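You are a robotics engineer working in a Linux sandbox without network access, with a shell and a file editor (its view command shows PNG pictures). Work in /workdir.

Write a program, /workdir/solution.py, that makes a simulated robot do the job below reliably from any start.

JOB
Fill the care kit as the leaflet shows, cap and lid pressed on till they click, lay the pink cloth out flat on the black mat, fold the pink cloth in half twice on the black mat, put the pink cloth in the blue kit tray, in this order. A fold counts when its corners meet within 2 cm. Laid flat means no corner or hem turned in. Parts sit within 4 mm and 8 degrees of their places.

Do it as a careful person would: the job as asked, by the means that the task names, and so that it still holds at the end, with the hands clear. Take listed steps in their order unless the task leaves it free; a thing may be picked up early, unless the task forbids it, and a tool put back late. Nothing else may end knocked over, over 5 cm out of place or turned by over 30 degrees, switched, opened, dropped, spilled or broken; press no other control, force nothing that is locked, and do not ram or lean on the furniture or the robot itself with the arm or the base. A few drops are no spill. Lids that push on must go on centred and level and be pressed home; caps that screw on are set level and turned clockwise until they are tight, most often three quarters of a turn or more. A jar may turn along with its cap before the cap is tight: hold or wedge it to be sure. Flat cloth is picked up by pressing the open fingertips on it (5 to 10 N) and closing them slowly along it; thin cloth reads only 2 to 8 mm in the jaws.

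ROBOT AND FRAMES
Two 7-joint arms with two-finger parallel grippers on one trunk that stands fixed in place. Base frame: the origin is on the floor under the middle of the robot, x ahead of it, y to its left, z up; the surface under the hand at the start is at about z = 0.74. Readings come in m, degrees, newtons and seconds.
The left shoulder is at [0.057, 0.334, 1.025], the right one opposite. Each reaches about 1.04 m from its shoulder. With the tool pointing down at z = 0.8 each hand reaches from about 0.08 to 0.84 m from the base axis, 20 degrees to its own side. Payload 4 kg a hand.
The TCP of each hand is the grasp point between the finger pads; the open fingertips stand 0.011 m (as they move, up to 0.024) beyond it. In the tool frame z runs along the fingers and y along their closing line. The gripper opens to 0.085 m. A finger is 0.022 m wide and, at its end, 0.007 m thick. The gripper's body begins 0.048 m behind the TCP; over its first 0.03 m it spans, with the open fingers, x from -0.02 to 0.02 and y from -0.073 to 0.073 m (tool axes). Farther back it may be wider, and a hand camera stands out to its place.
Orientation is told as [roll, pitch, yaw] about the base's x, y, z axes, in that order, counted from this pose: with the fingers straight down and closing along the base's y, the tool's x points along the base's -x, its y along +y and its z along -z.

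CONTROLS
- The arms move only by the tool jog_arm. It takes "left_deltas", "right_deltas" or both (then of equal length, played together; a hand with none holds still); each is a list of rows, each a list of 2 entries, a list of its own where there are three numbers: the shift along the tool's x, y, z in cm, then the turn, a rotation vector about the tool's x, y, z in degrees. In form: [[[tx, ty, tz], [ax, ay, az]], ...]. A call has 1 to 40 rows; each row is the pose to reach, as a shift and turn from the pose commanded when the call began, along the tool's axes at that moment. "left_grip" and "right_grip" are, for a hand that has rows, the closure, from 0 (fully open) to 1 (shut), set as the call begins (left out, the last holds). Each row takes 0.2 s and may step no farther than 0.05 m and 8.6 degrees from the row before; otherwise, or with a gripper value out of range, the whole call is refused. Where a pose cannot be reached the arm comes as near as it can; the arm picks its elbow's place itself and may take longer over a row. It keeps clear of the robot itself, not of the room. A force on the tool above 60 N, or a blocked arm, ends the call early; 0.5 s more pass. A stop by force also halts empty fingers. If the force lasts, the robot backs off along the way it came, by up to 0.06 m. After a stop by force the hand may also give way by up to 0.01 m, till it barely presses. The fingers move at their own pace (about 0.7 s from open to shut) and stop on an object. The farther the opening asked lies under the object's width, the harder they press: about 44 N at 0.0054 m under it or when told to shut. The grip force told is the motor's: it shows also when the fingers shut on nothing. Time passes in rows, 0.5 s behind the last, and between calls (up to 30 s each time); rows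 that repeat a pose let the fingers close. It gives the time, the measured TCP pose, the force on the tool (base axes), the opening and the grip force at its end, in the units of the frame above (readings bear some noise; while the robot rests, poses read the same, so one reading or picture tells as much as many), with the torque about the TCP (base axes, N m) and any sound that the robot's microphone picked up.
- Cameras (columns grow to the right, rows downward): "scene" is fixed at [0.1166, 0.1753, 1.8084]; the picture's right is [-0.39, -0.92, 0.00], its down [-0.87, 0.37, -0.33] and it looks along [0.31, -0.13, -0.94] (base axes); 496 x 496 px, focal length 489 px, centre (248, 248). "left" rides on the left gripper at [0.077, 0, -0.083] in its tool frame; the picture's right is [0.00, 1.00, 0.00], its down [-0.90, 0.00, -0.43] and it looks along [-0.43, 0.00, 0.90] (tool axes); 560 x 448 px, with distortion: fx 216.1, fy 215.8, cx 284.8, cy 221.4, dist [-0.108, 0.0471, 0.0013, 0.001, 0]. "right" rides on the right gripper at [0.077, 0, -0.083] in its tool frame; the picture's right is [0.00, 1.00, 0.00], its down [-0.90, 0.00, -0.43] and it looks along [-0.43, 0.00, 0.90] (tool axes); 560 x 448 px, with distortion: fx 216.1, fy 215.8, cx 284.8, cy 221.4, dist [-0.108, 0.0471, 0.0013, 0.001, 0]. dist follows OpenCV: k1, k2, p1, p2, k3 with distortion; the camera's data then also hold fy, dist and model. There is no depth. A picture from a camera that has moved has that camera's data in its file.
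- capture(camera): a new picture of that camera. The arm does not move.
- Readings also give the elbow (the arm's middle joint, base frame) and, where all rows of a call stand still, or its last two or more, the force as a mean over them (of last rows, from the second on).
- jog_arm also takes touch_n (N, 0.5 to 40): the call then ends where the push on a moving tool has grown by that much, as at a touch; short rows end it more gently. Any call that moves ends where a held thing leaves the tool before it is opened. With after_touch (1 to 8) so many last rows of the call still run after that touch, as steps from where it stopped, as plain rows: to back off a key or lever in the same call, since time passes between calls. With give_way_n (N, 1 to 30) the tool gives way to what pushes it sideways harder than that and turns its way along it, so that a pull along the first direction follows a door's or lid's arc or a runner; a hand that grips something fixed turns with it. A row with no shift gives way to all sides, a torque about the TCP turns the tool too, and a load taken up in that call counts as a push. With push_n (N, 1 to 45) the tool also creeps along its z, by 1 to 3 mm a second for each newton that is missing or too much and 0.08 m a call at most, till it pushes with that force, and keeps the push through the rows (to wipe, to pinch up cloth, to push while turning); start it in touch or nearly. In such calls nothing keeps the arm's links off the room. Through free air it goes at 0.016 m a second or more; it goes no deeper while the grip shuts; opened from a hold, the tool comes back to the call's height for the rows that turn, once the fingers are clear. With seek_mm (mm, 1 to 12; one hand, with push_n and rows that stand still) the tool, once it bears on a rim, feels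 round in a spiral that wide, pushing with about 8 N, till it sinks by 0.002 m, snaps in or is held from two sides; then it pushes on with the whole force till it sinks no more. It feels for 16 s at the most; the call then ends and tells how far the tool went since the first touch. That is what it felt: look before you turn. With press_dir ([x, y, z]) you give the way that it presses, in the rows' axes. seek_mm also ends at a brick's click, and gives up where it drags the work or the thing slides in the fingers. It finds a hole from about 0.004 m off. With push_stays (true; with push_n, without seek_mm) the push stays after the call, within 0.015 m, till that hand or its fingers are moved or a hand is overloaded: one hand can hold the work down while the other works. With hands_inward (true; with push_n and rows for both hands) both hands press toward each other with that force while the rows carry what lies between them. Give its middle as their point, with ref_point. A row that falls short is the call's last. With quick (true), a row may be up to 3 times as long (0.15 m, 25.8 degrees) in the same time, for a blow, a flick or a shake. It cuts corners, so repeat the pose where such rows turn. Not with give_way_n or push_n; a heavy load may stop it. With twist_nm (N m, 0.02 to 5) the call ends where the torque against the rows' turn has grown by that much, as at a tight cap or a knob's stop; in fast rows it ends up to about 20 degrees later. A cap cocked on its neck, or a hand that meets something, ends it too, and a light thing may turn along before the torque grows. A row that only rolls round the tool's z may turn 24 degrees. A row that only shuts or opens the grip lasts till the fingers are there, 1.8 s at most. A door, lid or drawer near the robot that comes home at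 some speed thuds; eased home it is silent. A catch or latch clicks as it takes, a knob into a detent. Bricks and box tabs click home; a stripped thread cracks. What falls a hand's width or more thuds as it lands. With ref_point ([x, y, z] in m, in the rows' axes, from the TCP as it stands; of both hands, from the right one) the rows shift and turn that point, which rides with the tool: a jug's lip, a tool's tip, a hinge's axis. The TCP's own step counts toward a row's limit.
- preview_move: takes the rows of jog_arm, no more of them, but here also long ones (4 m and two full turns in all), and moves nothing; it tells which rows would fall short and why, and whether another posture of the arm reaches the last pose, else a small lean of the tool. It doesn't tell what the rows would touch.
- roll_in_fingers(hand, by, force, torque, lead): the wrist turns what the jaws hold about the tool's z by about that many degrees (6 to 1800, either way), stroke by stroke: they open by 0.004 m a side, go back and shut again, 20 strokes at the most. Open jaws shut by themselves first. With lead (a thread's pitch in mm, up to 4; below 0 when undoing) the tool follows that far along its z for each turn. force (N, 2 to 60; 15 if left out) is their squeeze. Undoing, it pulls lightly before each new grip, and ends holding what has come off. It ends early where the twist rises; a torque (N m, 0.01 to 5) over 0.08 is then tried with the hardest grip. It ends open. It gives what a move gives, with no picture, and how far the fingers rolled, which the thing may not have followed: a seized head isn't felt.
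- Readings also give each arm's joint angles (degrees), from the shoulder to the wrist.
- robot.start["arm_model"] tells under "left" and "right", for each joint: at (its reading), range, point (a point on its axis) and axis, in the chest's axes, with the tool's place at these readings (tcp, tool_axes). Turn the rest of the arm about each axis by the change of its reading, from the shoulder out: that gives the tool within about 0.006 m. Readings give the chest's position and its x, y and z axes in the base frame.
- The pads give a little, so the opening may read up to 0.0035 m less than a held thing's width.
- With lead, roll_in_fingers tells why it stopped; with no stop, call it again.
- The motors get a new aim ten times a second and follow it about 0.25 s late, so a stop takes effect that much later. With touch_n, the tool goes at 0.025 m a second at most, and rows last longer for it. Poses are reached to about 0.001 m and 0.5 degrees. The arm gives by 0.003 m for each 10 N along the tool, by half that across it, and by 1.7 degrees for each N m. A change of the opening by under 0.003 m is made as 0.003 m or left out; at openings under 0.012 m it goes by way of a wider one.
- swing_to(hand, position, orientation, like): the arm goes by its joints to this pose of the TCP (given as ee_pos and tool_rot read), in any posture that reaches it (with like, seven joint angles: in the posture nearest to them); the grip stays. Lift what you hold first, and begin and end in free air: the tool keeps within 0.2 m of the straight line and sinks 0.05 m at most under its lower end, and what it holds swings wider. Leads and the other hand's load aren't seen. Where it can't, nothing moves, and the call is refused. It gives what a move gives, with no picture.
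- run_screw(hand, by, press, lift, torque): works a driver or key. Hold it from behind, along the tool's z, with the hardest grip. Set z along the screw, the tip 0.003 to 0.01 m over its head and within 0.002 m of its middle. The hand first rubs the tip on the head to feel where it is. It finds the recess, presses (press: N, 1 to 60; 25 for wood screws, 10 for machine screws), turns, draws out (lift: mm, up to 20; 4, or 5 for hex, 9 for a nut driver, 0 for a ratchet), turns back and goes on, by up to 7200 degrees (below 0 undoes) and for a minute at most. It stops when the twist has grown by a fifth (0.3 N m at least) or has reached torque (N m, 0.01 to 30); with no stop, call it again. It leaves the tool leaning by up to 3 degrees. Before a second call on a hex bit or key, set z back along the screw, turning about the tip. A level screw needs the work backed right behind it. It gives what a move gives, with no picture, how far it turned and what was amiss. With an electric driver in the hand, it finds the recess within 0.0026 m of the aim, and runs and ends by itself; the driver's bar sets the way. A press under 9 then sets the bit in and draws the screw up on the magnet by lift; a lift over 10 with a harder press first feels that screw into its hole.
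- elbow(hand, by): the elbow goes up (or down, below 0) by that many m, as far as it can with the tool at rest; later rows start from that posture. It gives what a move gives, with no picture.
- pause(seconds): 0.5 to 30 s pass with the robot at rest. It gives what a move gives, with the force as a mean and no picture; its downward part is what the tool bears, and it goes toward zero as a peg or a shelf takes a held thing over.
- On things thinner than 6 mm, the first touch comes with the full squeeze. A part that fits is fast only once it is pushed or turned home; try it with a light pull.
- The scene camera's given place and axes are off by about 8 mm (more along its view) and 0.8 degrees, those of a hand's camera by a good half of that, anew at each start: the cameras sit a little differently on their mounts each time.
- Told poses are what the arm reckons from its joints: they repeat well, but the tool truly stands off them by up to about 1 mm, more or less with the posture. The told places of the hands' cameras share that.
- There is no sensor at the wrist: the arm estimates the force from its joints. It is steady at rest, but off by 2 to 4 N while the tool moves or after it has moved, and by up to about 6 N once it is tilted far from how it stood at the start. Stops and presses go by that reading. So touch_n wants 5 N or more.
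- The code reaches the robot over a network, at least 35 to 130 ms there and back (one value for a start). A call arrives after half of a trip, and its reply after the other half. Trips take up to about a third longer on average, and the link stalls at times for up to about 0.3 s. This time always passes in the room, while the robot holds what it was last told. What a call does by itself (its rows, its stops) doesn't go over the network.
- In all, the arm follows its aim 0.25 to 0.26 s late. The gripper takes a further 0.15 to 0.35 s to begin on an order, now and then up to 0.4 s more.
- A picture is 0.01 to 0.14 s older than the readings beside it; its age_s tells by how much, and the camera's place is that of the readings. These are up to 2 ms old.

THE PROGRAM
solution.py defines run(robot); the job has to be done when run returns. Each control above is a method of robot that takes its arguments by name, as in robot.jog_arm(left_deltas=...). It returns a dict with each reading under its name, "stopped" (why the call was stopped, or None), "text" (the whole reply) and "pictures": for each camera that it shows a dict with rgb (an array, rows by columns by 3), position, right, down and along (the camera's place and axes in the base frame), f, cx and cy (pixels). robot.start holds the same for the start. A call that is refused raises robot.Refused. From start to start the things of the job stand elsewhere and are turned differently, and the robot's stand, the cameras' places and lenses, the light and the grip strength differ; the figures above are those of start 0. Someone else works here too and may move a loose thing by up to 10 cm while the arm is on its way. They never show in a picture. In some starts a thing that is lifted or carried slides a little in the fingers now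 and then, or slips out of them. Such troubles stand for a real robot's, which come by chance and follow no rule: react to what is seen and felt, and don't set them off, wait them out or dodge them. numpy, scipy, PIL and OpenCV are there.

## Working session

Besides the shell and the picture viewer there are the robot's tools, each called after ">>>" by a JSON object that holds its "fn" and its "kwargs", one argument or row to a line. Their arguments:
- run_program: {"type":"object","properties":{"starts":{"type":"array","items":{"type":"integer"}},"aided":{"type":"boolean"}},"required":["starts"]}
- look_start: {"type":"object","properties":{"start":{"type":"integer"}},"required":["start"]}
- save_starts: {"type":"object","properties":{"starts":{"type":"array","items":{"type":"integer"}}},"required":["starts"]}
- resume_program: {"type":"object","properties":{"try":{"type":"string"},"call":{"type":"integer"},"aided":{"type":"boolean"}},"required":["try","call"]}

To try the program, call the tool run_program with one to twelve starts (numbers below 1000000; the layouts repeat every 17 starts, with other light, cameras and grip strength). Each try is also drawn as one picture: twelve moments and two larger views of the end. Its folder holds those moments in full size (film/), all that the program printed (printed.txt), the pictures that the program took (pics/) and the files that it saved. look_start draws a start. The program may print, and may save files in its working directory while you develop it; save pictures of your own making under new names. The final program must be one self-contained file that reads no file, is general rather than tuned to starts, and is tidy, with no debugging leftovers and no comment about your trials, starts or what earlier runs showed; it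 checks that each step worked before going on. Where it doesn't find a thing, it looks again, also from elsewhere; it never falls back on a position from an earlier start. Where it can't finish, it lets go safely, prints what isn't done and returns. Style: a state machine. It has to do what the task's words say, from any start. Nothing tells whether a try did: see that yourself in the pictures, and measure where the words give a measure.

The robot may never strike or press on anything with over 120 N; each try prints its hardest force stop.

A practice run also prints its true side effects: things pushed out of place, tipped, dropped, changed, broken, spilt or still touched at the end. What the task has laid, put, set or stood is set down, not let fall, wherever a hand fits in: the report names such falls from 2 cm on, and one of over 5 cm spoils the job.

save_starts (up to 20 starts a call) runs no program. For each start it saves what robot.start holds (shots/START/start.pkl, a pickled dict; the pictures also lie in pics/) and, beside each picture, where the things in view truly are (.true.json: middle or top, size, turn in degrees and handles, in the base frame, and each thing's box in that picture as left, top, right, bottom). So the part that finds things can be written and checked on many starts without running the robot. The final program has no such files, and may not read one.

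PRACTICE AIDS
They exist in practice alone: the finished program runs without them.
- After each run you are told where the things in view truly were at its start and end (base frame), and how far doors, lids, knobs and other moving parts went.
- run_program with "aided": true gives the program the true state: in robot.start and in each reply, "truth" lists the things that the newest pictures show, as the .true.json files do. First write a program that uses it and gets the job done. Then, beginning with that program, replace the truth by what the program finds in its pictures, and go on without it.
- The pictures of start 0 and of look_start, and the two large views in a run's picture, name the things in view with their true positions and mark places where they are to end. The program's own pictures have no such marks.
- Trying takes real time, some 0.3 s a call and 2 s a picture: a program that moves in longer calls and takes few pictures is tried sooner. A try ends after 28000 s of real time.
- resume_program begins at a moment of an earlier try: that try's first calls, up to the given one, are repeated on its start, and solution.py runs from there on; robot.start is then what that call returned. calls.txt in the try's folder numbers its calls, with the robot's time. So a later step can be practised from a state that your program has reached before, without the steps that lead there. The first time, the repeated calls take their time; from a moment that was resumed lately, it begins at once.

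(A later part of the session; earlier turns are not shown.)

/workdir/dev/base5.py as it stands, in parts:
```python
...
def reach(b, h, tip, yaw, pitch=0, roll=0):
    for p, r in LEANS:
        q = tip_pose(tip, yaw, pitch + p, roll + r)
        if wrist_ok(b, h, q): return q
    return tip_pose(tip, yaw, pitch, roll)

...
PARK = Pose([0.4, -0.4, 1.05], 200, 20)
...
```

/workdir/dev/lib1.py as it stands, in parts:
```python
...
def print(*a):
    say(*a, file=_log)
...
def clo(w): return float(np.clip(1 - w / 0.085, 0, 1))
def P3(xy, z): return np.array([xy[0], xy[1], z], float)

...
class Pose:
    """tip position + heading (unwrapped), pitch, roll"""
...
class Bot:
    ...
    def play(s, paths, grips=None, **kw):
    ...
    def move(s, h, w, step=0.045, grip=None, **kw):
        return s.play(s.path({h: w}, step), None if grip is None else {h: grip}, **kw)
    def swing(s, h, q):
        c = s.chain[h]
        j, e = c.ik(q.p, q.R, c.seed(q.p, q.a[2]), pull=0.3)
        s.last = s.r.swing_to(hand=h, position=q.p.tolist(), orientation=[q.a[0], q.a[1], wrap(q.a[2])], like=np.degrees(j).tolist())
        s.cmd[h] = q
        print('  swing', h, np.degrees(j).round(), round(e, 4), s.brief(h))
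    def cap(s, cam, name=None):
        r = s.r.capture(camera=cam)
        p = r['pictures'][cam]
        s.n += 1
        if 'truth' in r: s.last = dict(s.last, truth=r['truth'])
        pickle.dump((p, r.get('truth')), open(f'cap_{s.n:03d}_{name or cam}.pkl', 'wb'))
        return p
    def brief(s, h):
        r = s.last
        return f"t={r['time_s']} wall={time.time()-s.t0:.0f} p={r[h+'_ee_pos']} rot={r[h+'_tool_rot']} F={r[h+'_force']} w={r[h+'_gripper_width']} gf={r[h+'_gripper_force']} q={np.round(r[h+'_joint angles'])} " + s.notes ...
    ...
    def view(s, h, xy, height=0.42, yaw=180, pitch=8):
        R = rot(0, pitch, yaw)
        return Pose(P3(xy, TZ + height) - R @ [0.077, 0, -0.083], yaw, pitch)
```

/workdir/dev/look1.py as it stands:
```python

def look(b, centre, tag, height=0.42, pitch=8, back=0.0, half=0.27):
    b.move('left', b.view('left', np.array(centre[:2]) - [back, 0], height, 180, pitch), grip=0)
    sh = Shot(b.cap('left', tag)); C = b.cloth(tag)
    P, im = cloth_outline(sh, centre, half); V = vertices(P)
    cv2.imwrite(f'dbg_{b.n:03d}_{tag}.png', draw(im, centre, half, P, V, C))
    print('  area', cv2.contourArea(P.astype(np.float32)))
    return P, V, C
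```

View /workdir/start0/pics/000_scene.png

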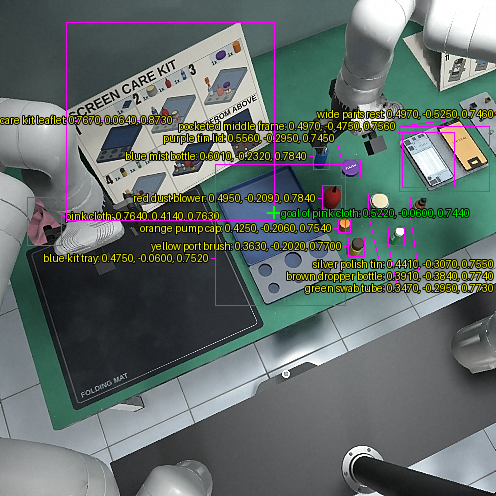

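```bash
cd /workdir; ls runs runs/003_start7 runs/003_start7/pics; cat shots/0/pics/*scene*.true.json | head -150; cat dev/mm.py
```

```text
runs:
002_start6
003_start7
004_start7
005_start0
005_start11
005_start16
005_start3
005_start4
005_start7
006_start0
006_start11
006_start16
006_start3
006_start4
006_start7
007_start3
008_start12
008_start16
008_start2
008_start3
008_start6
008_start7
009_start0
009_start13
009_start16
009_start2
009_start3
009_start6
010_start0
010_start10
010_start16
010_start2
010_start3
010_start6
011_start16
012_start16
013_start16
014_start16
015_start16
016_start16
017_start16
018_start16
019_start16
020_start16
021_start16
022_start16
023_start16
024_start16
025_start16
026_start16

runs/003_start7:
calls.txt
cap_001_right.pkl
cap_002_right.pkl
cap_003_right.pkl
cap_004_right.pkl
cap_005_right.pkl
cap_006_right.pkl
cap_007_right.pkl
cap_008_right.pkl
cap_009_right.pkl
cap_010_right.pkl
cap_011_right.pkl
cap_012_left.pkl
film
film.png
pics
printed.txt
solution.py

runs/003_start7/pics:
000_left.json
000_left.png
000_right.json
000_right.png
000_scene.json
000_scene.png
004_right.json
004_right.png
006_right.json
006_right.png
008_right.json
008_right.png
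011_right.json
011_right.png
013_right.json
013_right.png
015_right.json
015_right.png
017_right.json
017_right.png
020_right.json
020_right.png
022_right.json
022_right.png
024_right.json
024_right.png
026_right.json
026_right.png
029_left.json
029_left.png
{"time_s": 0.0, "things": [{"name": "blue mist bottle", "centre": [0.601, -0.232, 0.784], "size": [0.03, 0.03, 0.089], "yaw": 94.0, "tilt": 0, "foot_top_z": [0.74, 0.829], "box": [313, 147, 329, 169]}, {"name": "red dust blower", "centre": [0.495, -0.209, 0.784], "size": [0.041, 0.041, 0.088], "yaw": -121.0, "tilt": 0, "foot_top_z": [0.74, 0.828], "box": [322, 185, 341, 209]}, {"name": "silver polish tin", "centre": [0.441, -0.307, 0.755], "size": [0.044, 0.044, 0.03], "yaw": -40.0, "tilt": 0, "foot_top_z": [0.74, 0.77], "box": [368, 193, 389, 214]}, {"name": "brown dropper bottle", "centre": [0.391, -0.384, 0.774], "size": [0.024, 0.024, 0.068], "yaw": 151.0, "tilt": 0, "foot_top_z": [0.74, 0.808], "box": [410, 197, 427, 216]}, {"name": "green swab tube", "centre": [0.347, -0.295, 0.773], "size": [0.019, 0.019, 0.066], "yaw": 128.0, "tilt": 0, "foot_top_z": [0.74, 0.806], "box": [388, 227, 404, 245]}, {"name": "yellow port brush", "centre": [0.363, -0.202, 0.77], "size": [0.028, 0.028, 0.06], "yaw": -70.0, "tilt": 0, "foot_top_z": [0.74, 0.8], "box": [348, 237, 364, 256]}, {"name": "orange pump cap", "centre": [0.425, -0.206, 0.754], "size": [0.023, 0.023, 0.028], "yaw": 145.0, "tilt": 0, "foot_top_z": [0.74, 0.767], "box": [338, 219, 350, 232]}, {"name": "purple tin lid", "centre": [0.556, -0.295, 0.745], "size": [0.045, 0.045, 0.011], "yaw": -92.0, "tilt": 0, "foot_top_z": [0.74, 0.751], "box": [341, 159, 360, 177]}, {"name": "pink cloth", "centre": [0.764, 0.414, 0.763], "corners": [[0.674, 0.367, 0.748], [0.812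, 0.325, 0.758], [0.853, 0.372, 0.746], [0.69, 0.477, 0.749]], "top_z": 0.808, "own_corners": [[0.812, 0.325, 0.758], [0.776, 0.428, 0.74], [0.773, 0.481, 0.758], [0.72, 0.356, 0.741]], "lies_open": 0.22, "box": [27, 197, 61, 245]}, {"name": "black mat", "top": [0.482, 0.28, 0.74], "size": [0.44, 0.39], "yaw": -90.0}, {"name": "kit case", "top": [0.522, -0.06, 0.744], "size": [0.194, 0.194], "yaw": -90.0}, {"name": "blue kit tray", "centre": [0.475, -0.06, 0.752], "size": [0.2, 0.295, 0.024], "yaw": -90.0, "tilt": 0, "foot_top_z": [0.74, 0.764], "box": [215, 164, 345, 305]}, {"name": "pocketed middle frame", "centre": [0.497, -0.475, 0.756], "size": [0.066, 0.142, 0.006], "yaw": -90.0, "tilt": 0, "foot_top_z": [0.753, 0.759], "box": [402, 132, 454, 187]}, {"name": "care kit leaflet", "centre": [0.767, 0.064, 0.873], "size": [0.42, 0.193, 0.265], "yaw": -81.0, "tilt": 0, "foot_top_z": [0.74, 1.005], "box": [66, 22, 274, 220]}, {"name": "wide parts rest", "centre": [0.497, -0.525, 0.746], "size": [0.17, 0.15, 0.013], "yaw": -90.0, "tilt": 0, "foot_top_z": [0.74, 0.753], "box": [399, 126, 489, 191]}]}"""montage across runs: mm.py RUNNO 'slice' cols scale [crop]"""
import sys, glob, os, re, cv2, numpy as np
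no = sys.argv[1]; sl = sys.argv[2]; cols = int(sys.argv[3]); sc = float(sys.argv[4])
crop = eval(sys.argv[5]) if len(sys.argv) > 5 else None
L = []
for d in sorted(glob.glob(f'/workdir/runs/{no}*'), key=lambda d: (d.split('/')[-1][:3], int(re.findall(r'\d+', d)[-1]))):
    fs = [f for f in sorted(glob.glob(d + '/pics/*.png'), key=lambda f: int(os.path.basename(f).split('_')[0])) if '/000_' not in f]
    fs = eval(f'fs[{sl}]')
    for f in ([fs] if isinstance(fs, str) else fs):
        im = cv2.imread(f)
        if im.shape[0] == 496: im = cv2.resize(im, (448, 448)); im = np.hstack([im, np.zeros((448, 112, 3), np.uint8)])
        if crop: im = im[crop[1]:crop[3], crop[0]:crop[2]]
        im = cv2.resize(im, None, fx=sc, fy=sc, interpolation=cv2.INTER_AREA if sc < 1 else cv2.INTER_CUBIC)
        cv2.putText(im, d.split('_', 1)[-1].replace('start', 's') + ' ' + os.path.basename(f)[:-4], (4, 14), 0, 0.5, (0, 255, 255), 1, cv2.LINE_AA)
        L.append(im)
while len(L) % cols: L.append(np.zeros_like(L[0]))
cv2.imwrite('/workdir/v/m.png', np.vstack([np.hstack(L[i:i + cols]) for i in range(0, len(L), cols)]))
```

```bash
cd /workdir; python3 dev/mm.py 003 '0:12' 3 0.9; cat runs/003_start7/calls.txt | head -40; python3 - <<'E'
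import pickle
for i in range(1,12):
    p,t=pickle.load(open(f'runs/003_start7/cap_{i:03d}_right.pkl','rb'))
    print(i,p['position'],p['along'])
print(t)
E
```

```text
1 2.6 s jog_arm
2 5.2 s jog_arm
3 5.3 s capture
4 7.3 s jog_arm
5 7.4 s capture
6 8.7 s jog_arm
7 8.8 s capture
8 10.8 s jog_arm
9 10.9 s capture
10 13.0 s jog_arm
11 13.1 s capture
12 14.3 s jog_arm
13 14.4 s capture
14 15.6 s jog_arm
15 15.7 s capture
16 17.7 s jog_arm
17 17.8 s capture
18 18.8 s jog_arm
19 18.9 s capture
20 21.1 s jog_arm
21 21.2 s capture
22 22.4 s jog_arm
23 22.5 s capture
24 25.9 s jog_arm
25 26.0 s capture
1 [ 0.5455 -0.0792  1.0777] [ 9.409e-01  8.000e-04 -3.388e-01]
2 [0.5754 0.031  1.0186] [ 9.410e-01  9.000e-04 -3.386e-01]
3 [ 0.5754 -0.0787  1.0174] [ 0.9425  0.0018 -0.3342]
4 [ 0.5753 -0.1872  1.0166] [ 0.9424  0.001  -0.3343]
5 [ 0.5153 -0.1876  0.9271] [ 9.424e-01  8.000e-04 -3.343e-01]
6 [ 0.5146 -0.0775  0.9274] [ 9.420e-01 -6.000e-04 -3.355e-01]
7 [0.5153 0.0324 0.9267] [ 9.421e-01 -9.000e-04 -3.353e-01]
8 [ 0.3486 -0.0588  0.9855] [ 0.434   0.0025 -0.9009]
9 [ 0.3482 -0.0591  0.9053] [ 0.4327  0.0014 -0.9015]
10 [ 0.4487 -0.2789  1.0357] [ 4.284e-01 -3.000e-04 -9.036e-01]
11 [ 0.3981 -0.2784  0.9554] [ 0.4293 -0.0019 -0.9032]
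[{'name': 'blue mist bottle', 'centre': [0.324, -0.234, 0.784], 'size': [0.03, 0.03, 0.089], 'yaw': 68.0, 'tilt': 0, 'foot_top_z': [0.74, 0.829]}, {'name': 'red dust blower', 'centre': [0.413, -0.37, 0.784], 'size': [0.041, 0.041, 0.088], 'yaw': -85.0, 'tilt': 0, 'foot_top_z': [0.74, 0.828]}, {'name': 'silver polish tin', 'centre': [0.631, -0.389, 0.755], 'size': [0.044, 0.044, 0.03], 'yaw': -41.0, 'tilt': 0, 'foot_top_z': [0.74, 0.77]}, {'name': 'brown dropper bottle', 'centre': [0.426, -0.211, 0.774], 'size': [0.024, 0.024, 0.068], 'yaw': -167.0, 'tilt': 0, 'foot_top_z': [0.74, 0.808]}, {'name': 'green swab tube', 'centre': [0.523, -0.308, 0.773], 'size': [0.019, 0.019, 0.066], 'yaw': 111.0, 'tilt': 0, 'foot_top_z': [0.74, 0.806]}, {'name': 'yellow port brush', 'centre': [0.483, -0.362, 0.77], 'size': [0.028, 0.028, 0.06], 'yaw': 118.0, 'tilt': 0, 'foot_top_z': [0.74, 0.8]}, {'name': 'orange pump cap', 'centre': [0.473, -0.301, 0.754], 'size': [0.023, 0.023, 0.028], 'yaw': 45.0, 'tilt': 0, 'foot_top_z': [0.74, 0.767]}, {'name': 'purple tin lid', 'centre': [0.547, -0.244, 0.745], 'size': [0.045, 0.045, 0.011], 'yaw': 81.0, 'tilt': 0, 'foot_top_z': [0.74, 0.751]}, {'name': 'pink cloth', 'centre': [0.862, 0.345, 0.761], 'corners': [[0.79, 0.447, 0.751], [0.768, 0.304, 0.741], [0.919, 0.253, 0.744], [0.912, 0.476, 0.741]], 'top_z': 0.807, 'own_corners': [[0.897, 0.233, 0.752], [0.886, 0.343, 0.741], [0.912, 0.476, 0.741], [0.768, 0.304, 0.741]], 'lies_open': 0.31}, {'name': 'black mat', 'top': [0.482, 0.28, 0.74], 'size': [0.44, 0.39], 'yaw': -90.0}, {'name': 'kit case', 'top': [0.522, -0.06, 0.744], 'size': [0.194, 0.194], 'yaw': -90.0}, {'name': 'pocketed middle frame', 'centre': [0.497, -0.475, 0.756], 'size': [0.066, 0.142, 0.006], 'yaw': -90.0, 'tilt': 0, 'foot_top_z':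 [0.753, 0.759]}, {'name': 'blue kit tray', 'centre': [0.475, -0.06, 0.752], 'size': [0.2, 0.295, 0.024], 'yaw': -90.0, 'tilt': 0, 'foot_top_z': [0.74, 0.764]}, {'name': 'wide parts rest', 'centre': [0.497, -0.525, 0.746], 'size': [0.17, 0.15, 0.013], 'yaw': -90.0, 'tilt': 0, 'foot_top_z': [0.74, 0.753]}, {'name': 'copper backed screen', 'centre': [0.497, -0.575, 0.754], 'size': [0.066, 0.142, 0.002], 'yaw': -90.0, 'tilt': 0, 'foot_top_z': [0.753, 0.755]}, {'name': 'care kit leaflet', 'centre': [0.788, -0.079, 0.873], 'size': [0.42, 0.193, 0.265], 'yaw': -89.0, 'tilt': 0, 'foot_top_z': [0.74, 1.005]}]
```

View /workdir/v/m.png

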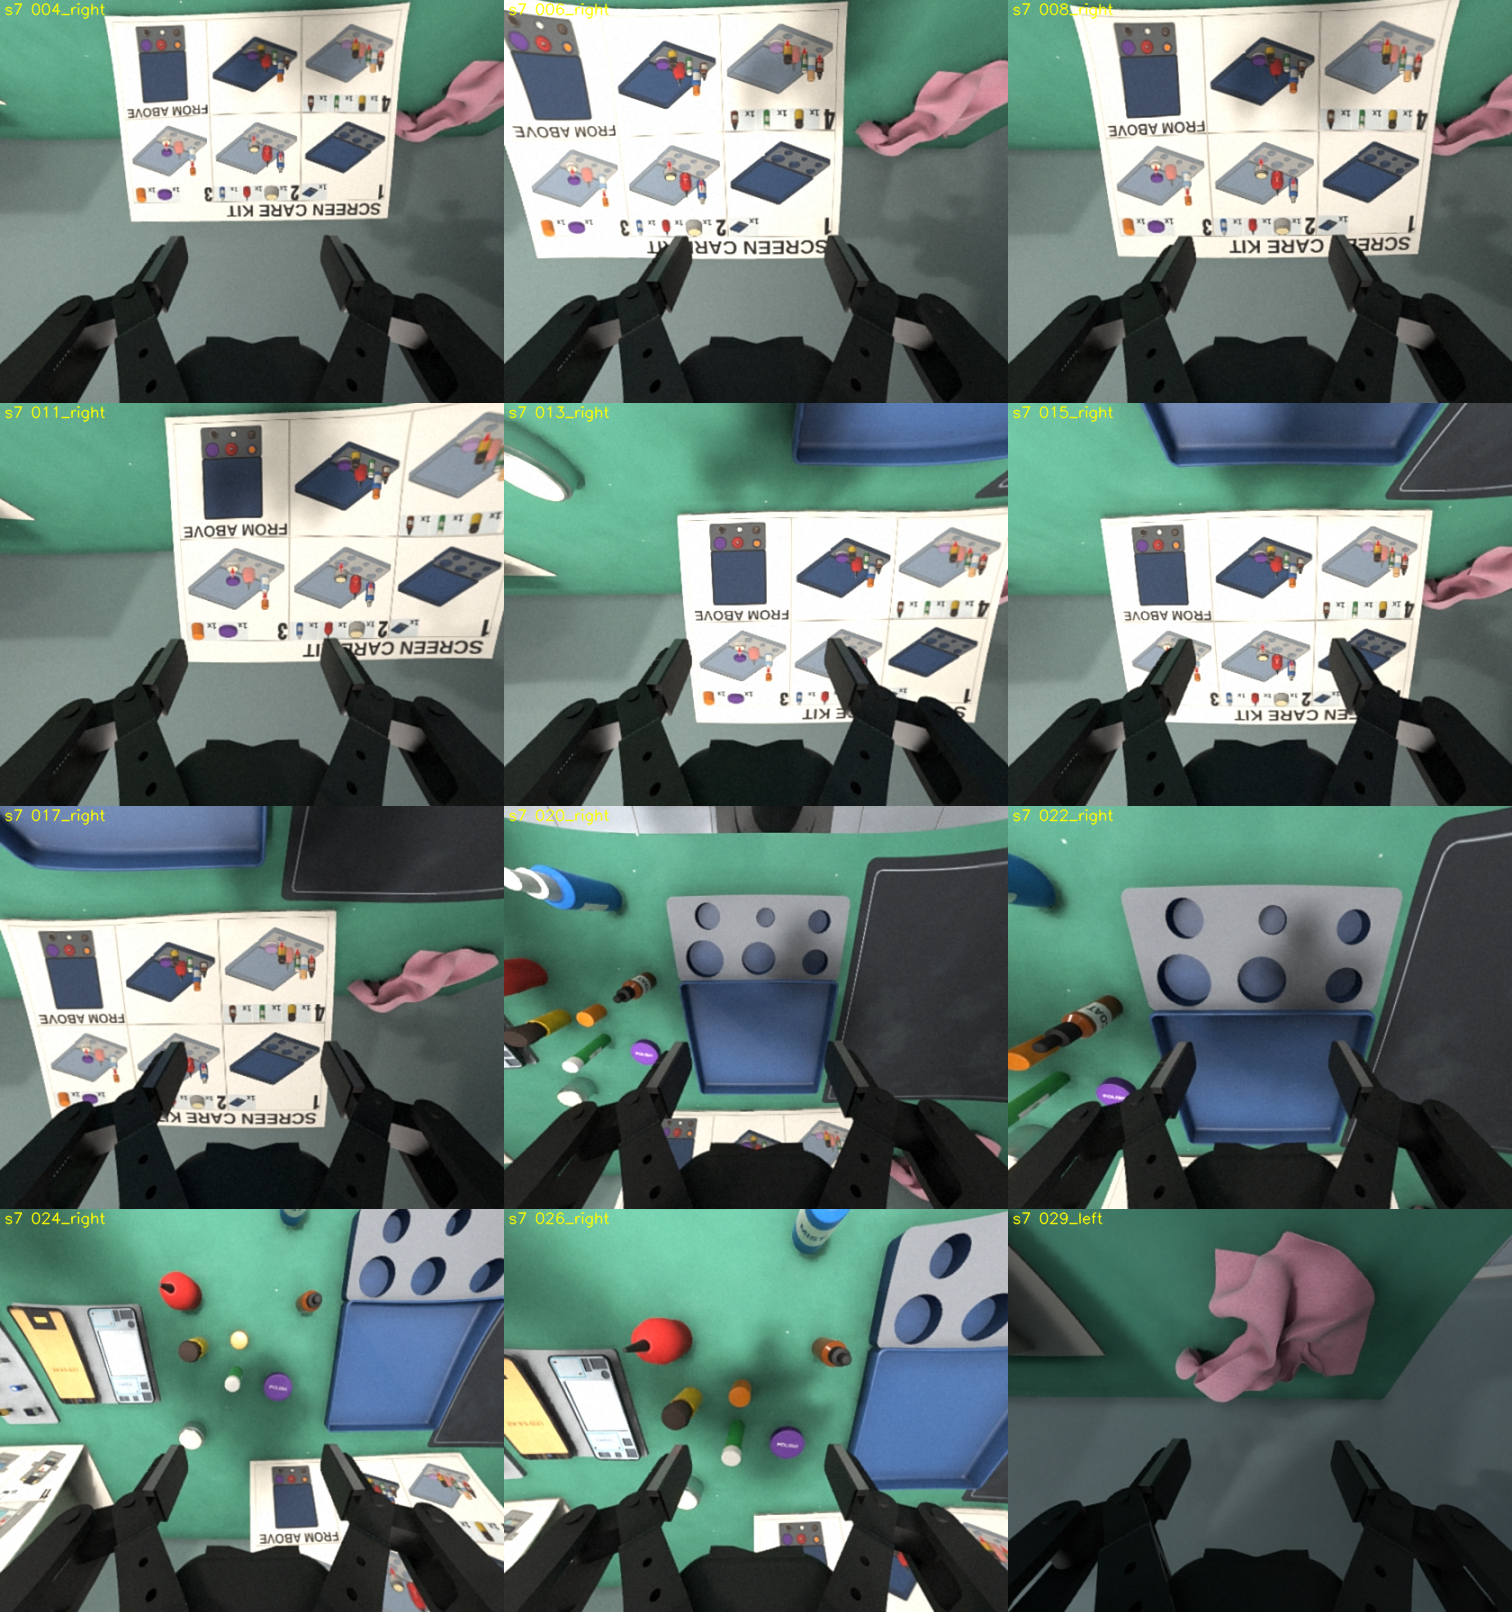

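```bash
cd /workdir; cat > dev/exp9.py <<'E'

PARTS = ['silver polish tin','red dust blower','blue mist bottle','purple tin lid','orange pump cap','yellow port brush','green swab tube','brown dropper bottle']
def run(robot):
    b = Bot(robot)
    T = {t['name']: t for t in robot.start['truth']}
    b.swing('left', Pose([0.5, 0.35, 1.05], 180, 20)); b.swing('right', PARK)
    b.move('right', b.view('right', [0.48, -0.28], 0.45, 180, 10), grip=0); b.cap('right', 'over')
    T.update({t['name']: t for t in b.last['truth']})
    tr = np.array(T['blue kit tray']['centre']); blk = tr[:2] - [0.097, 0]
    for i, (off, hgt, yaw, pitch) in enumerate([((0.0, 0), 0.30, 180, 0), ((0.03, 0), 0.23, 180, 0), ((0, -0.03), 0.23, 270, 0), ((0, 0.03), 0.23, 90, 0)]):
        b.move('right', b.view('right', blk + off, hgt, yaw, pitch)); b.cap('right', f'cal{i}')
    b.move('right', b.view('right', [tr[0] - 0.03, tr[1] - 0.24], 0.33, 180, 0)); b.cap('right', 'parts')
    T.update({t['name']: t for t in b.last['truth']})
    for n in PARTS:
        if n not in T: continue
        p = np.array(T[n]['centre'])
        if p[0] > tr[0] + 0.16: continue
        q = reach(b, 'right', P3(p, 0.85), 180)
        b.move('right', q); b.cap('right', n.split()[-1] if 'mist' not in n and 'drop' not in n else n.split()[1])
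    b.move('right', Pose([0.42, -0.12, 0.95], 180, 0))
    b.move('left', [Pose([0.42, 0.25, 1.0], 90, 40), Pose([0.42, 0.14, 0.96], 90, 65)])
    b.cap('left', 'grip85')
    b.move('right', Pose([0.42, -0.12, 0.95], 270, 0)); b.cap('left', 'gripb85')
    b.play({'right': [b.cmd['right']] * 4}, {'right': clo(0.06)}); b.cap('left', 'gripb60')
    b.play({'right': [b.cmd['right']] * 4}, {'right': clo(0.035)}); b.cap('left', 'gripb35')
    print(b.brief('right'))
E
cat dev/lib1.py dev/vis1.py dev/look1.py dev/base5.py dev/exp9.py > solution.py
```

```text
(no output)
```

>>> {"fn": "run_program", "kwargs": {
  "starts": [0,1,2,4,5,8,12,13],
  "aided": true
}}

```text
start 0: the program ran to its end; ended at 56 s after 39 calls; force stops 0; side effects: none; picture: runs/027_start0/film.png
truly, at the start (base frame, m): blue mist bottle middle [0.601, -0.232, 0.784], turned 94.0 degrees; red dust blower middle [0.495, -0.209, 0.784], turned -121.0 degrees; silver polish tin middle [0.441, -0.307, 0.755], turned -40.0 degrees; brown dropper bottle middle [0.391, -0.384, 0.774], turned 151.0 degrees; green swab tube middle [0.347, -0.295, 0.773], turned 128.0 degrees; yellow port brush middle [0.363, -0.202, 0.77], turned -70.0 degrees; orange pump cap middle [0.425, -0.206, 0.754], turned 145.0 degrees; purple tin lid middle [0.556, -0.295, 0.745], turned -92.0 degrees; pink cloth middle [0.764, 0.414, 0.763], its own corners [[0.812, 0.325, 0.758], [0.776, 0.428, 0.74], [0.773, 0.481, 0.758], [0.72, 0.356, 0.741]], 22% lying open; black mat top [0.482, 0.28, 0.74], turned -90.0 degrees; kit case top [0.522, -0.06, 0.744], turned -90.0 degrees; blue kit tray middle [0.475, -0.06, 0.752], turned -90.0 degrees; pocketed middle frame middle [0.497, -0.475, 0.756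], turned -90.0 degrees; care kit leaflet middle [0.767, 0.064, 0.873], turned -81.0 degrees; wide parts rest middle [0.497, -0.525, 0.746], turned -90.0 degrees
truly, at the end (base frame, m): blue mist bottle middle [0.601, -0.232, 0.784], turned 94.0 degrees; red dust blower middle [0.495, -0.209, 0.784], turned -121.0 degrees; silver polish tin middle [0.441, -0.307, 0.755], turned -40.0 degrees; brown dropper bottle middle [0.391, -0.384, 0.774], turned 151.0 degrees; green swab tube middle [0.347, -0.295, 0.773], turned 128.0 degrees; yellow port brush middle [0.363, -0.202, 0.77], turned -70.0 degrees; orange pump cap middle [0.425, -0.206, 0.754], turned 145.0 degrees; purple tin lid middle [0.556, -0.295, 0.745], turned -92.0 degrees; pink cloth middle [0.764, 0.414, 0.763], its own corners [[0.812, 0.325, 0.758], [0.776, 0.428, 0.74], [0.773, 0.481, 0.758], [0.72, 0.356, 0.741]], 22% lying open; kit case top [0.522, -0.06, 0.744], turned -90.0 degrees; blue kit tray middle [0.475, -0.06, 0.752], turned -90.0 degrees; care kit leaflet middle [0.767, 0.064, 0.873], turned -81.0 degrees; pocketed middle frame middle [0.497, -0.475, 0.756], turned -90.0 degrees

start 1: the program ran to its end; ended at 58 s after 35 calls; force stops 0; side effects: none; picture: runs/027_start1/film.png
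truly, at the start (base frame, m): blue mist bottle middle [0.64, -0.586, 0.784], turned -158.0 degrees; red dust blower middle [0.722, -0.47, 0.784], turned 14.0 degrees; silver polish tin middle [0.545, -0.452, 0.755], turned -79.0 degrees; brown dropper bottle middle [0.488, -0.604, 0.774], turned -97.0 degrees; green swab tube middle [0.77, -0.336, 0.773], turned 16.0 degrees; yellow port brush middle [0.413, -0.551, 0.77], turned 40.0 degrees; orange pump cap middle [0.761, -0.394, 0.754], turned -22.0 degrees; purple tin lid middle [0.464, -0.476, 0.745], turned 54.0 degrees; pink cloth middle [0.831, 0.167, 0.76], its own corners [[0.852, 0.05, 0.764], [0.859, 0.173, 0.743], [0.851, 0.292, 0.741], [0.747, 0.095, 0.741]], 32% lying open; black mat top [0.582, 0.08, 0.74], turned -90.0 degrees; kit case top [0.622, -0.26, 0.744], turned -90.0 degrees; black loudspeaker middle [0.555, -0.861, 0.756], turned -90.0 degrees; copper backed screen middle [0.597, -0.775, 0.754], turned -90.0 degrees; wide parts rest middle [0.597, -0.725, 0.746], turned -90.0 degrees; pocketed middle frame middle [0.597, -0.675, 0.756], turned -90.0 degrees; blue kit tray middle [0.575, -0.26, 0.752], turned -90.0 degrees
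truly, at the end (base frame, m): blue mist bottle middle [0.64, -0.586, 0.784], turned -158.0 degrees; red dust blower middle [0.722, -0.47, 0.784], turned 14.0 degrees; silver polish tin middle [0.545, -0.452, 0.755], turned -79.0 degrees; brown dropper bottle middle [0.488, -0.604, 0.774], turned -97.0 degrees; green swab tube middle [0.77, -0.336, 0.773], turned 16.0 degrees; yellow port brush middle [0.413, -0.551, 0.77], turned 40.0 degrees; orange pump cap middle [0.761, -0.394, 0.754], turned -22.0 degrees; purple tin lid middle [0.464, -0.476, 0.745], turned 54.0 degrees; pink cloth middle [0.831, 0.167, 0.76], its own corners [[0.852, 0.05, 0.764], [0.859, 0.173, 0.743], [0.851, 0.292, 0.741], [0.747, 0.095, 0.741]], 32% lying open; black mat top [0.582, 0.08, 0.74], turned -90.0 degrees; kit case top [0.622, -0.26, 0.744], turned -90.0 degrees; blue kit tray middle [0.575, -0.26, 0.752], turned -90.0 degrees

start 2: the program ran to its end; ended at 52 s after 35 calls; force stops 0; side effects: none; picture: runs/027_start2/film.png
truly, at the start (base frame, m): blue mist bottle middle [0.28, -0.267, 0.784], turned -163.0 degrees; red dust blower middle [0.71, -0.289, 0.784], turned 144.0 degrees; silver polish tin middle [0.548, -0.338, 0.755], turned -1.0 degrees; brown dropper bottle middle [0.396, -0.37, 0.774], turned 179.0 degrees; green swab tube middle [0.798, -0.334, 0.773], turned 42.0 degrees; yellow port brush middle [0.572, -0.26, 0.77], turned -81.0 degrees; orange pump cap middle [0.325, -0.25, 0.754], turned 180.0 degrees; purple tin lid middle [0.44, -0.256, 0.745], turned -171.0 degrees; pink cloth middle [0.828, 0.313, 0.758], its own corners [[0.852, 0.198, 0.759], [0.85, 0.307, 0.741], [0.872, 0.452, 0.741], [0.739, 0.273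, 0.741]], 33% lying open; black mat top [0.482, 0.23, 0.74], turned -90.0 degrees; kit case top [0.522, -0.11, 0.744], turned -90.0 degrees; blue kit tray middle [0.475, -0.11, 0.752], turned -90.0 degrees; pocketed middle frame middle [0.497, -0.525, 0.756], turned -90.0 degrees; care kit leaflet middle [0.796, -0.019, 0.873], turned -93.0 degrees; wide parts rest middle [0.497, -0.575, 0.746], turned -90.0 degrees
truly, at the end (base frame, m): blue mist bottle middle [0.28, -0.267, 0.784], turned -163.0 degrees; red dust blower middle [0.71, -0.289, 0.784], turned 144.0 degrees; silver polish tin middle [0.548, -0.338, 0.755], turned -1.0 degrees; brown dropper bottle middle [0.396, -0.37, 0.774], turned 179.0 degrees; green swab tube middle [0.798, -0.334, 0.773], turned 42.0 degrees; yellow port brush middle [0.572, -0.26, 0.77], turned -81.0 degrees; orange pump cap middle [0.325, -0.25, 0.754], turned 180.0 degrees; purple tin lid middle [0.44, -0.256, 0.745], turned -171.0 degrees; pink cloth middle [0.828, 0.313, 0.758], its own corners [[0.852, 0.198, 0.759], [0.85, 0.307, 0.741], [0.872, 0.452, 0.741], [0.739, 0.273, 0.741]], 33% lying open; black mat top [0.482, 0.23, 0.74], turned -90.0 degrees; kit case top [0.522, -0.11, 0.744], turned -90.0 degrees; blue kit tray middle [0.475, -0.11, 0.752], turned -90.0 degrees; care kit leaflet middle [0.796, -0.019, 0.873], turned -93.0 degrees

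start 4: the program ran to its end; ended at 56 s after 35 calls; force stops 0; side effects: none; picture: runs/027_start4/film.png
truly, at the start (base frame, m): blue mist bottle middle [0.667, -0.325, 0.784], turned 26.0 degrees; red dust blower middle [0.36, -0.464, 0.784], turned -122.0 degrees; silver polish tin middle [0.509, -0.419, 0.755], turned -106.0 degrees; brown dropper bottle middle [0.722, -0.363, 0.774], turned 138.0 degrees; green swab tube middle [0.343, -0.313, 0.773], turned 98.0 degrees; yellow port brush middle [0.407, -0.317, 0.77], turned -125.0 degrees; orange pump cap middle [0.391, -0.373, 0.754], turned 13.0 degrees; purple tin lid middle [0.433, -0.427, 0.745], turned 180.0 degrees; pink cloth middle [0.724, 0.288, 0.76], its own corners [[0.809, 0.225, 0.753], [0.75, 0.307, 0.741], [0.715, 0.411, 0.741], [0.663, 0.206, 0.741]], 31% lying open; black mat top [0.432, 0.18, 0.74], turned -90.0 degrees; kit case top [0.472, -0.16, 0.744], turned -90.0 degrees; blue kit tray middle [0.425, -0.16, 0.752], turned -90.0 degrees; care kit leaflet middle [0.756, -0.023, 0.873], turned -92.0 degrees; pocketed middle frame middle [0.447, -0.575, 0.756], turned -90.0 degrees
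truly, at the end (base frame, m): blue mist bottle middle [0.667, -0.325, 0.784], turned 26.0 degrees; red dust blower middle [0.36, -0.464, 0.784], turned -122.0 degrees; silver polish tin middle [0.509, -0.419, 0.755], turned -106.0 degrees; brown dropper bottle middle [0.722, -0.363, 0.774], turned 138.0 degrees; green swab tube middle [0.343, -0.313, 0.773], turned 98.0 degrees; yellow port brush middle [0.407, -0.317, 0.77], turned -125.0 degrees; orange pump cap middle [0.391, -0.373, 0.754], turned 13.0 degrees; purple tin lid middle [0.433, -0.427, 0.745], turned 180.0 degrees; pink cloth middle [0.724, 0.288, 0.76], its own corners [[0.809, 0.225, 0.753], [0.75, 0.307, 0.741], [0.715, 0.411, 0.741], [0.663, 0.206, 0.741]], 31% lying open; black mat top [0.432, 0.18, 0.74], turned -90.0 degrees; kit case top [0.472, -0.16, 0.744], turned -90.0 degrees; blue kit tray middle [0.425, -0.16, 0.752], turned -90.0 degrees; care kit leaflet middle [0.756, -0.023, 0.873], turned -92.0 degrees

start 5: the program ran to its end; ended at 56 s after 39 calls; force stops 0; side effects: none; picture: runs/027_start5/film.png
truly, at the start (base frame, m): blue mist bottle middle [0.727, -0.454, 0.784], turned -19.0 degrees; red dust blower middle [0.468, -0.354, 0.784], turned -44.0 degrees; silver polish tin middle [0.542, -0.328, 0.755], turned -11.0 degrees; brown dropper bottle middle [0.399, -0.375, 0.774], turned -124.0 degrees; green swab tube middle [0.391, -0.247, 0.773], turned 63.0 degrees; yellow port brush middle [0.618, -0.354, 0.77], turned 141.0 degrees; orange pump cap middle [0.694, -0.357, 0.754], turned 152.0 degrees; purple tin lid middle [0.505, -0.423, 0.745], turned -92.0 degrees; pink cloth middle [0.906, 0.298, 0.762], its own corners [[0.977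, 0.191, 0.763], [0.917, 0.277, 0.741], [0.922, 0.397, 0.746], [0.844, 0.214, 0.741]], 29% lying open; black mat top [0.582, 0.18, 0.74], turned -90.0 degrees; kit case top [0.622, -0.16, 0.744], turned -90.0 degrees; blue kit tray middle [0.575, -0.16, 0.752], turned -90.0 degrees; care kit leaflet middle [0.902, -0.095, 0.873], turned -93.0 degrees
truly, at the end (base frame, m): blue mist bottle middle [0.727, -0.454, 0.784], turned -19.0 degrees; red dust blower middle [0.468, -0.354, 0.784], turned -44.0 degrees; silver polish tin middle [0.542, -0.328, 0.755], turned -11.0 degrees; brown dropper bottle middle [0.399, -0.375, 0.774], turned -124.0 degrees; green swab tube middle [0.391, -0.247, 0.773], turned 63.0 degrees; yellow port brush middle [0.618, -0.354, 0.77], turned 141.0 degrees; orange pump cap middle [0.694, -0.357, 0.754], turned 152.0 degrees; purple tin lid middle [0.505, -0.423, 0.745], turned -92.0 degrees; pink cloth middle [0.906, 0.298, 0.762], its own corners [[0.977, 0.191, 0.763], [0.917, 0.277, 0.741], [0.922, 0.397, 0.746], [0.844, 0.214, 0.741]], 29% lying open; black mat top [0.582, 0.18, 0.74], turned -90.0 degrees; kit case top [0.622, -0.16, 0.744], turned -90.0 degrees; blue kit tray middle [0.575, -0.16, 0.752], turned -90.0 degrees

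start 8: the program ran to its end; ended at 61 s after 37 calls; force stops 0; side effects: none; picture: runs/027_start8/film.png
truly, at the start (base frame, m): blue mist bottle middle [0.402, -0.414, 0.784], turned -170.0 degrees; red dust blower middle [0.828, -0.475, 0.784], turned -179.0 degrees; silver polish tin middle [0.51, -0.429, 0.755], turned 70.0 degrees; brown dropper bottle middle [0.593, -0.489, 0.774], turned 94.0 degrees; green swab tube middle [0.481, -0.512, 0.773], turned 101.0 degrees; yellow port brush middle [0.425, -0.539, 0.77], turned 131.0 degrees; orange pump cap middle [0.721, -0.572, 0.754], turned -76.0 degrees; purple tin lid middle [0.675, -0.474, 0.745], turned -156.0 degrees; pink cloth middle [0.903, 0.204, 0.759], its own corners [[0.99, 0.128, 0.76], [0.929, 0.209, 0.743], [0.917, 0.306, 0.762], [0.836, 0.125, 0.741]], 28% lying open; black mat top [0.582, 0.08, 0.74], turned -90.0 degrees; kit case top [0.622, -0.26, 0.744], turned -90.0 degrees; blue kit tray middle [0.575, -0.26, 0.752], turned -90.0 degrees; pocketed middle frame middle [0.597, -0.675, 0.756], turned -90.0 degrees
truly, at the end (base frame, m): blue mist bottle middle [0.402, -0.414, 0.784], turned -170.0 degrees; red dust blower middle [0.828, -0.475, 0.784], turned -179.0 degrees; silver polish tin middle [0.51, -0.429, 0.755], turned 70.0 degrees; brown dropper bottle middle [0.593, -0.489, 0.774], turned 94.0 degrees; green swab tube middle [0.481, -0.512, 0.773], turned 101.0 degrees; yellow port brush middle [0.425, -0.539, 0.77], turned 131.0 degrees; orange pump cap middle [0.721, -0.572, 0.754], turned -76.0 degrees; purple tin lid middle [0.675, -0.474, 0.745], turned -156.0 degrees; pink cloth middle [0.903, 0.204, 0.759], its own corners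 [[0.99, 0.128, 0.76], [0.929, 0.209, 0.743], [0.917, 0.306, 0.762], [0.836, 0.125, 0.741]], 28% lying open; black mat top [0.582, 0.08, 0.74], turned -90.0 degrees; kit case top [0.622, -0.26, 0.744], turned -90.0 degrees; blue kit tray middle [0.575, -0.26, 0.752], turned -90.0 degrees

start 12: the program ran to its end; ended at 53 s after 35 calls; force stops 0; side effects: none; picture: runs/027_start12/film.png
truly, at the start (base frame, m): blue mist bottle middle [0.566, -0.272, 0.784], turned -126.0 degrees; red dust blower middle [0.46, -0.328, 0.784], turned 35.0 degrees; silver polish tin middle [0.444, -0.408, 0.755], turned 92.0 degrees; brown dropper bottle middle [0.299, -0.151, 0.774], turned -7.0 degrees; green swab tube middle [0.317, -0.41, 0.773], turned -74.0 degrees; yellow port brush middle [0.734, -0.315, 0.77], turned -111.0 degrees; orange pump cap middle [0.662, -0.205, 0.754], turned -152.0 degrees; purple tin lid middle [0.599, -0.349, 0.745], turned -19.0 degrees; pink cloth middle [0.851, 0.3, 0.76], its own corners [[0.894, 0.207, 0.777], [0.865, 0.294, 0.741], [0.86, 0.417, 0.741], [0.784, 0.211, 0.741]], 31% lying open; black mat top [0.482, 0.23, 0.74], turned -90.0 degrees; kit case top [0.522, -0.11, 0.744], turned -90.0 degrees; blue kit tray middle [0.475, -0.11, 0.752], turned -90.0 degrees; care kit leaflet middle [0.809, -0.058, 0.873], turned -93.0 degrees; pocketed middle frame middle [0.497, -0.525, 0.756], turned -90.0 degrees
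truly, at the end (base frame, m): blue mist bottle middle [0.566, -0.272, 0.784], turned -126.0 degrees; red dust blower middle [0.46, -0.328, 0.784], turned 35.0 degrees; silver polish tin middle [0.444, -0.408, 0.755], turned 92.0 degrees; brown dropper bottle middle [0.299, -0.151, 0.774], turned -7.0 degrees; green swab tube middle [0.317, -0.41, 0.773], turned -74.0 degrees; yellow port brush middle [0.734, -0.315, 0.77], turned -111.0 degrees; orange pump cap middle [0.662, -0.205, 0.754], turned -152.0 degrees; purple tin lid middle [0.599, -0.349, 0.745], turned -19.0 degrees; pink cloth middle [0.851, 0.3, 0.76], its own corners [[0.894, 0.207, 0.777], [0.865, 0.294, 0.741], [0.86, 0.417, 0.741], [0.784, 0.211, 0.741]], 31% lying open; kit case top [0.522, -0.11, 0.744], turned -90.0 degrees; blue kit tray middle [0.475, -0.11, 0.752], turned -90.0 degrees; care kit leaflet middle [0.809, -0.058, 0.873], turned -93.0 degrees

start 13: the program ran to its end; ended at 55 s after 39 calls; force stops 0; side effects: none; picture: runs/027_start13/film.png
truly, at the start (base frame, m): blue mist bottle middle [0.414, -0.303, 0.784], turned -168.0 degrees; red dust blower middle [0.722, -0.327, 0.784], turned 10.0 degrees; silver polish tin middle [0.465, -0.237, 0.755], turned -38.0 degrees; brown dropper bottle middle [0.58, -0.281, 0.774], turned -66.0 degrees; green swab tube middle [0.382, -0.113, 0.773], turned -156.0 degrees; yellow port brush middle [0.647, -0.263, 0.77], turned -47.0 degrees; orange pump cap middle [0.575, -0.377, 0.754], turned -152.0 degrees; purple tin lid middle [0.489, -0.345, 0.745], turned 131.0 degrees; pink cloth middle [0.9, 0.337, 0.762], its own corners [[0.965, 0.258, 0.758], [0.909, 0.336, 0.74], [0.902, 0.441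, 0.758], [0.836, 0.232, 0.741]], 30% lying open; black mat top [0.582, 0.28, 0.74], turned -90.0 degrees; kit case top [0.622, -0.06, 0.744], turned -90.0 degrees; blue kit tray middle [0.575, -0.06, 0.752], turned -90.0 degrees; pocketed middle frame middle [0.597, -0.475, 0.756], turned -90.0 degrees; wide parts rest middle [0.597, -0.525, 0.746], turned -90.0 degrees; copper backed screen middle [0.597, -0.575, 0.754], turned -90.0 degrees
truly, at the end (base frame, m): blue mist bottle middle [0.414, -0.303, 0.784], turned -168.0 degrees; red dust blower middle [0.722, -0.327, 0.784], turned 10.0 degrees; silver polish tin middle [0.465, -0.237, 0.755], turned -38.0 degrees; brown dropper bottle middle [0.58, -0.281, 0.774], turned -66.0 degrees; green swab tube middle [0.382, -0.113, 0.773], turned -156.0 degrees; yellow port brush middle [0.647, -0.263, 0.77], turned -47.0 degrees; orange pump cap middle [0.575, -0.377, 0.754], turned -152.0 degrees; purple tin lid middle [0.489, -0.345, 0.745], turned 131.0 degrees; pink cloth middle [0.9, 0.337, 0.762], its own corners [[0.965, 0.258, 0.758], [0.909, 0.336, 0.74], [0.902, 0.441, 0.758], [0.836, 0.232, 0.741]], 30% lying open; black mat top [0.582, 0.28, 0.74], turned -90.0 degrees; kit case top [0.622, -0.06, 0.744], turned -90.0 degrees; blue kit tray middle [0.575, -0.06, 0.752], turned -90.0 degrees; pocketed middle frame middle [0.597, -0.475, 0.756], turned -90.0 degrees
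```

```bash
cd /workdir; python3 dev/mm.py 027 '[0:1]' 4 0.7 2>/dev/null || python3 dev/mm.py 027 '0:1' 4 0.7; cp v/m.png v/a.png; python3 dev/mm.py 027_start0 '1:' 4 0.7; grep -h '!!' runs/027*/log.txt | cut -c1-250
```

```text
(no output)
```

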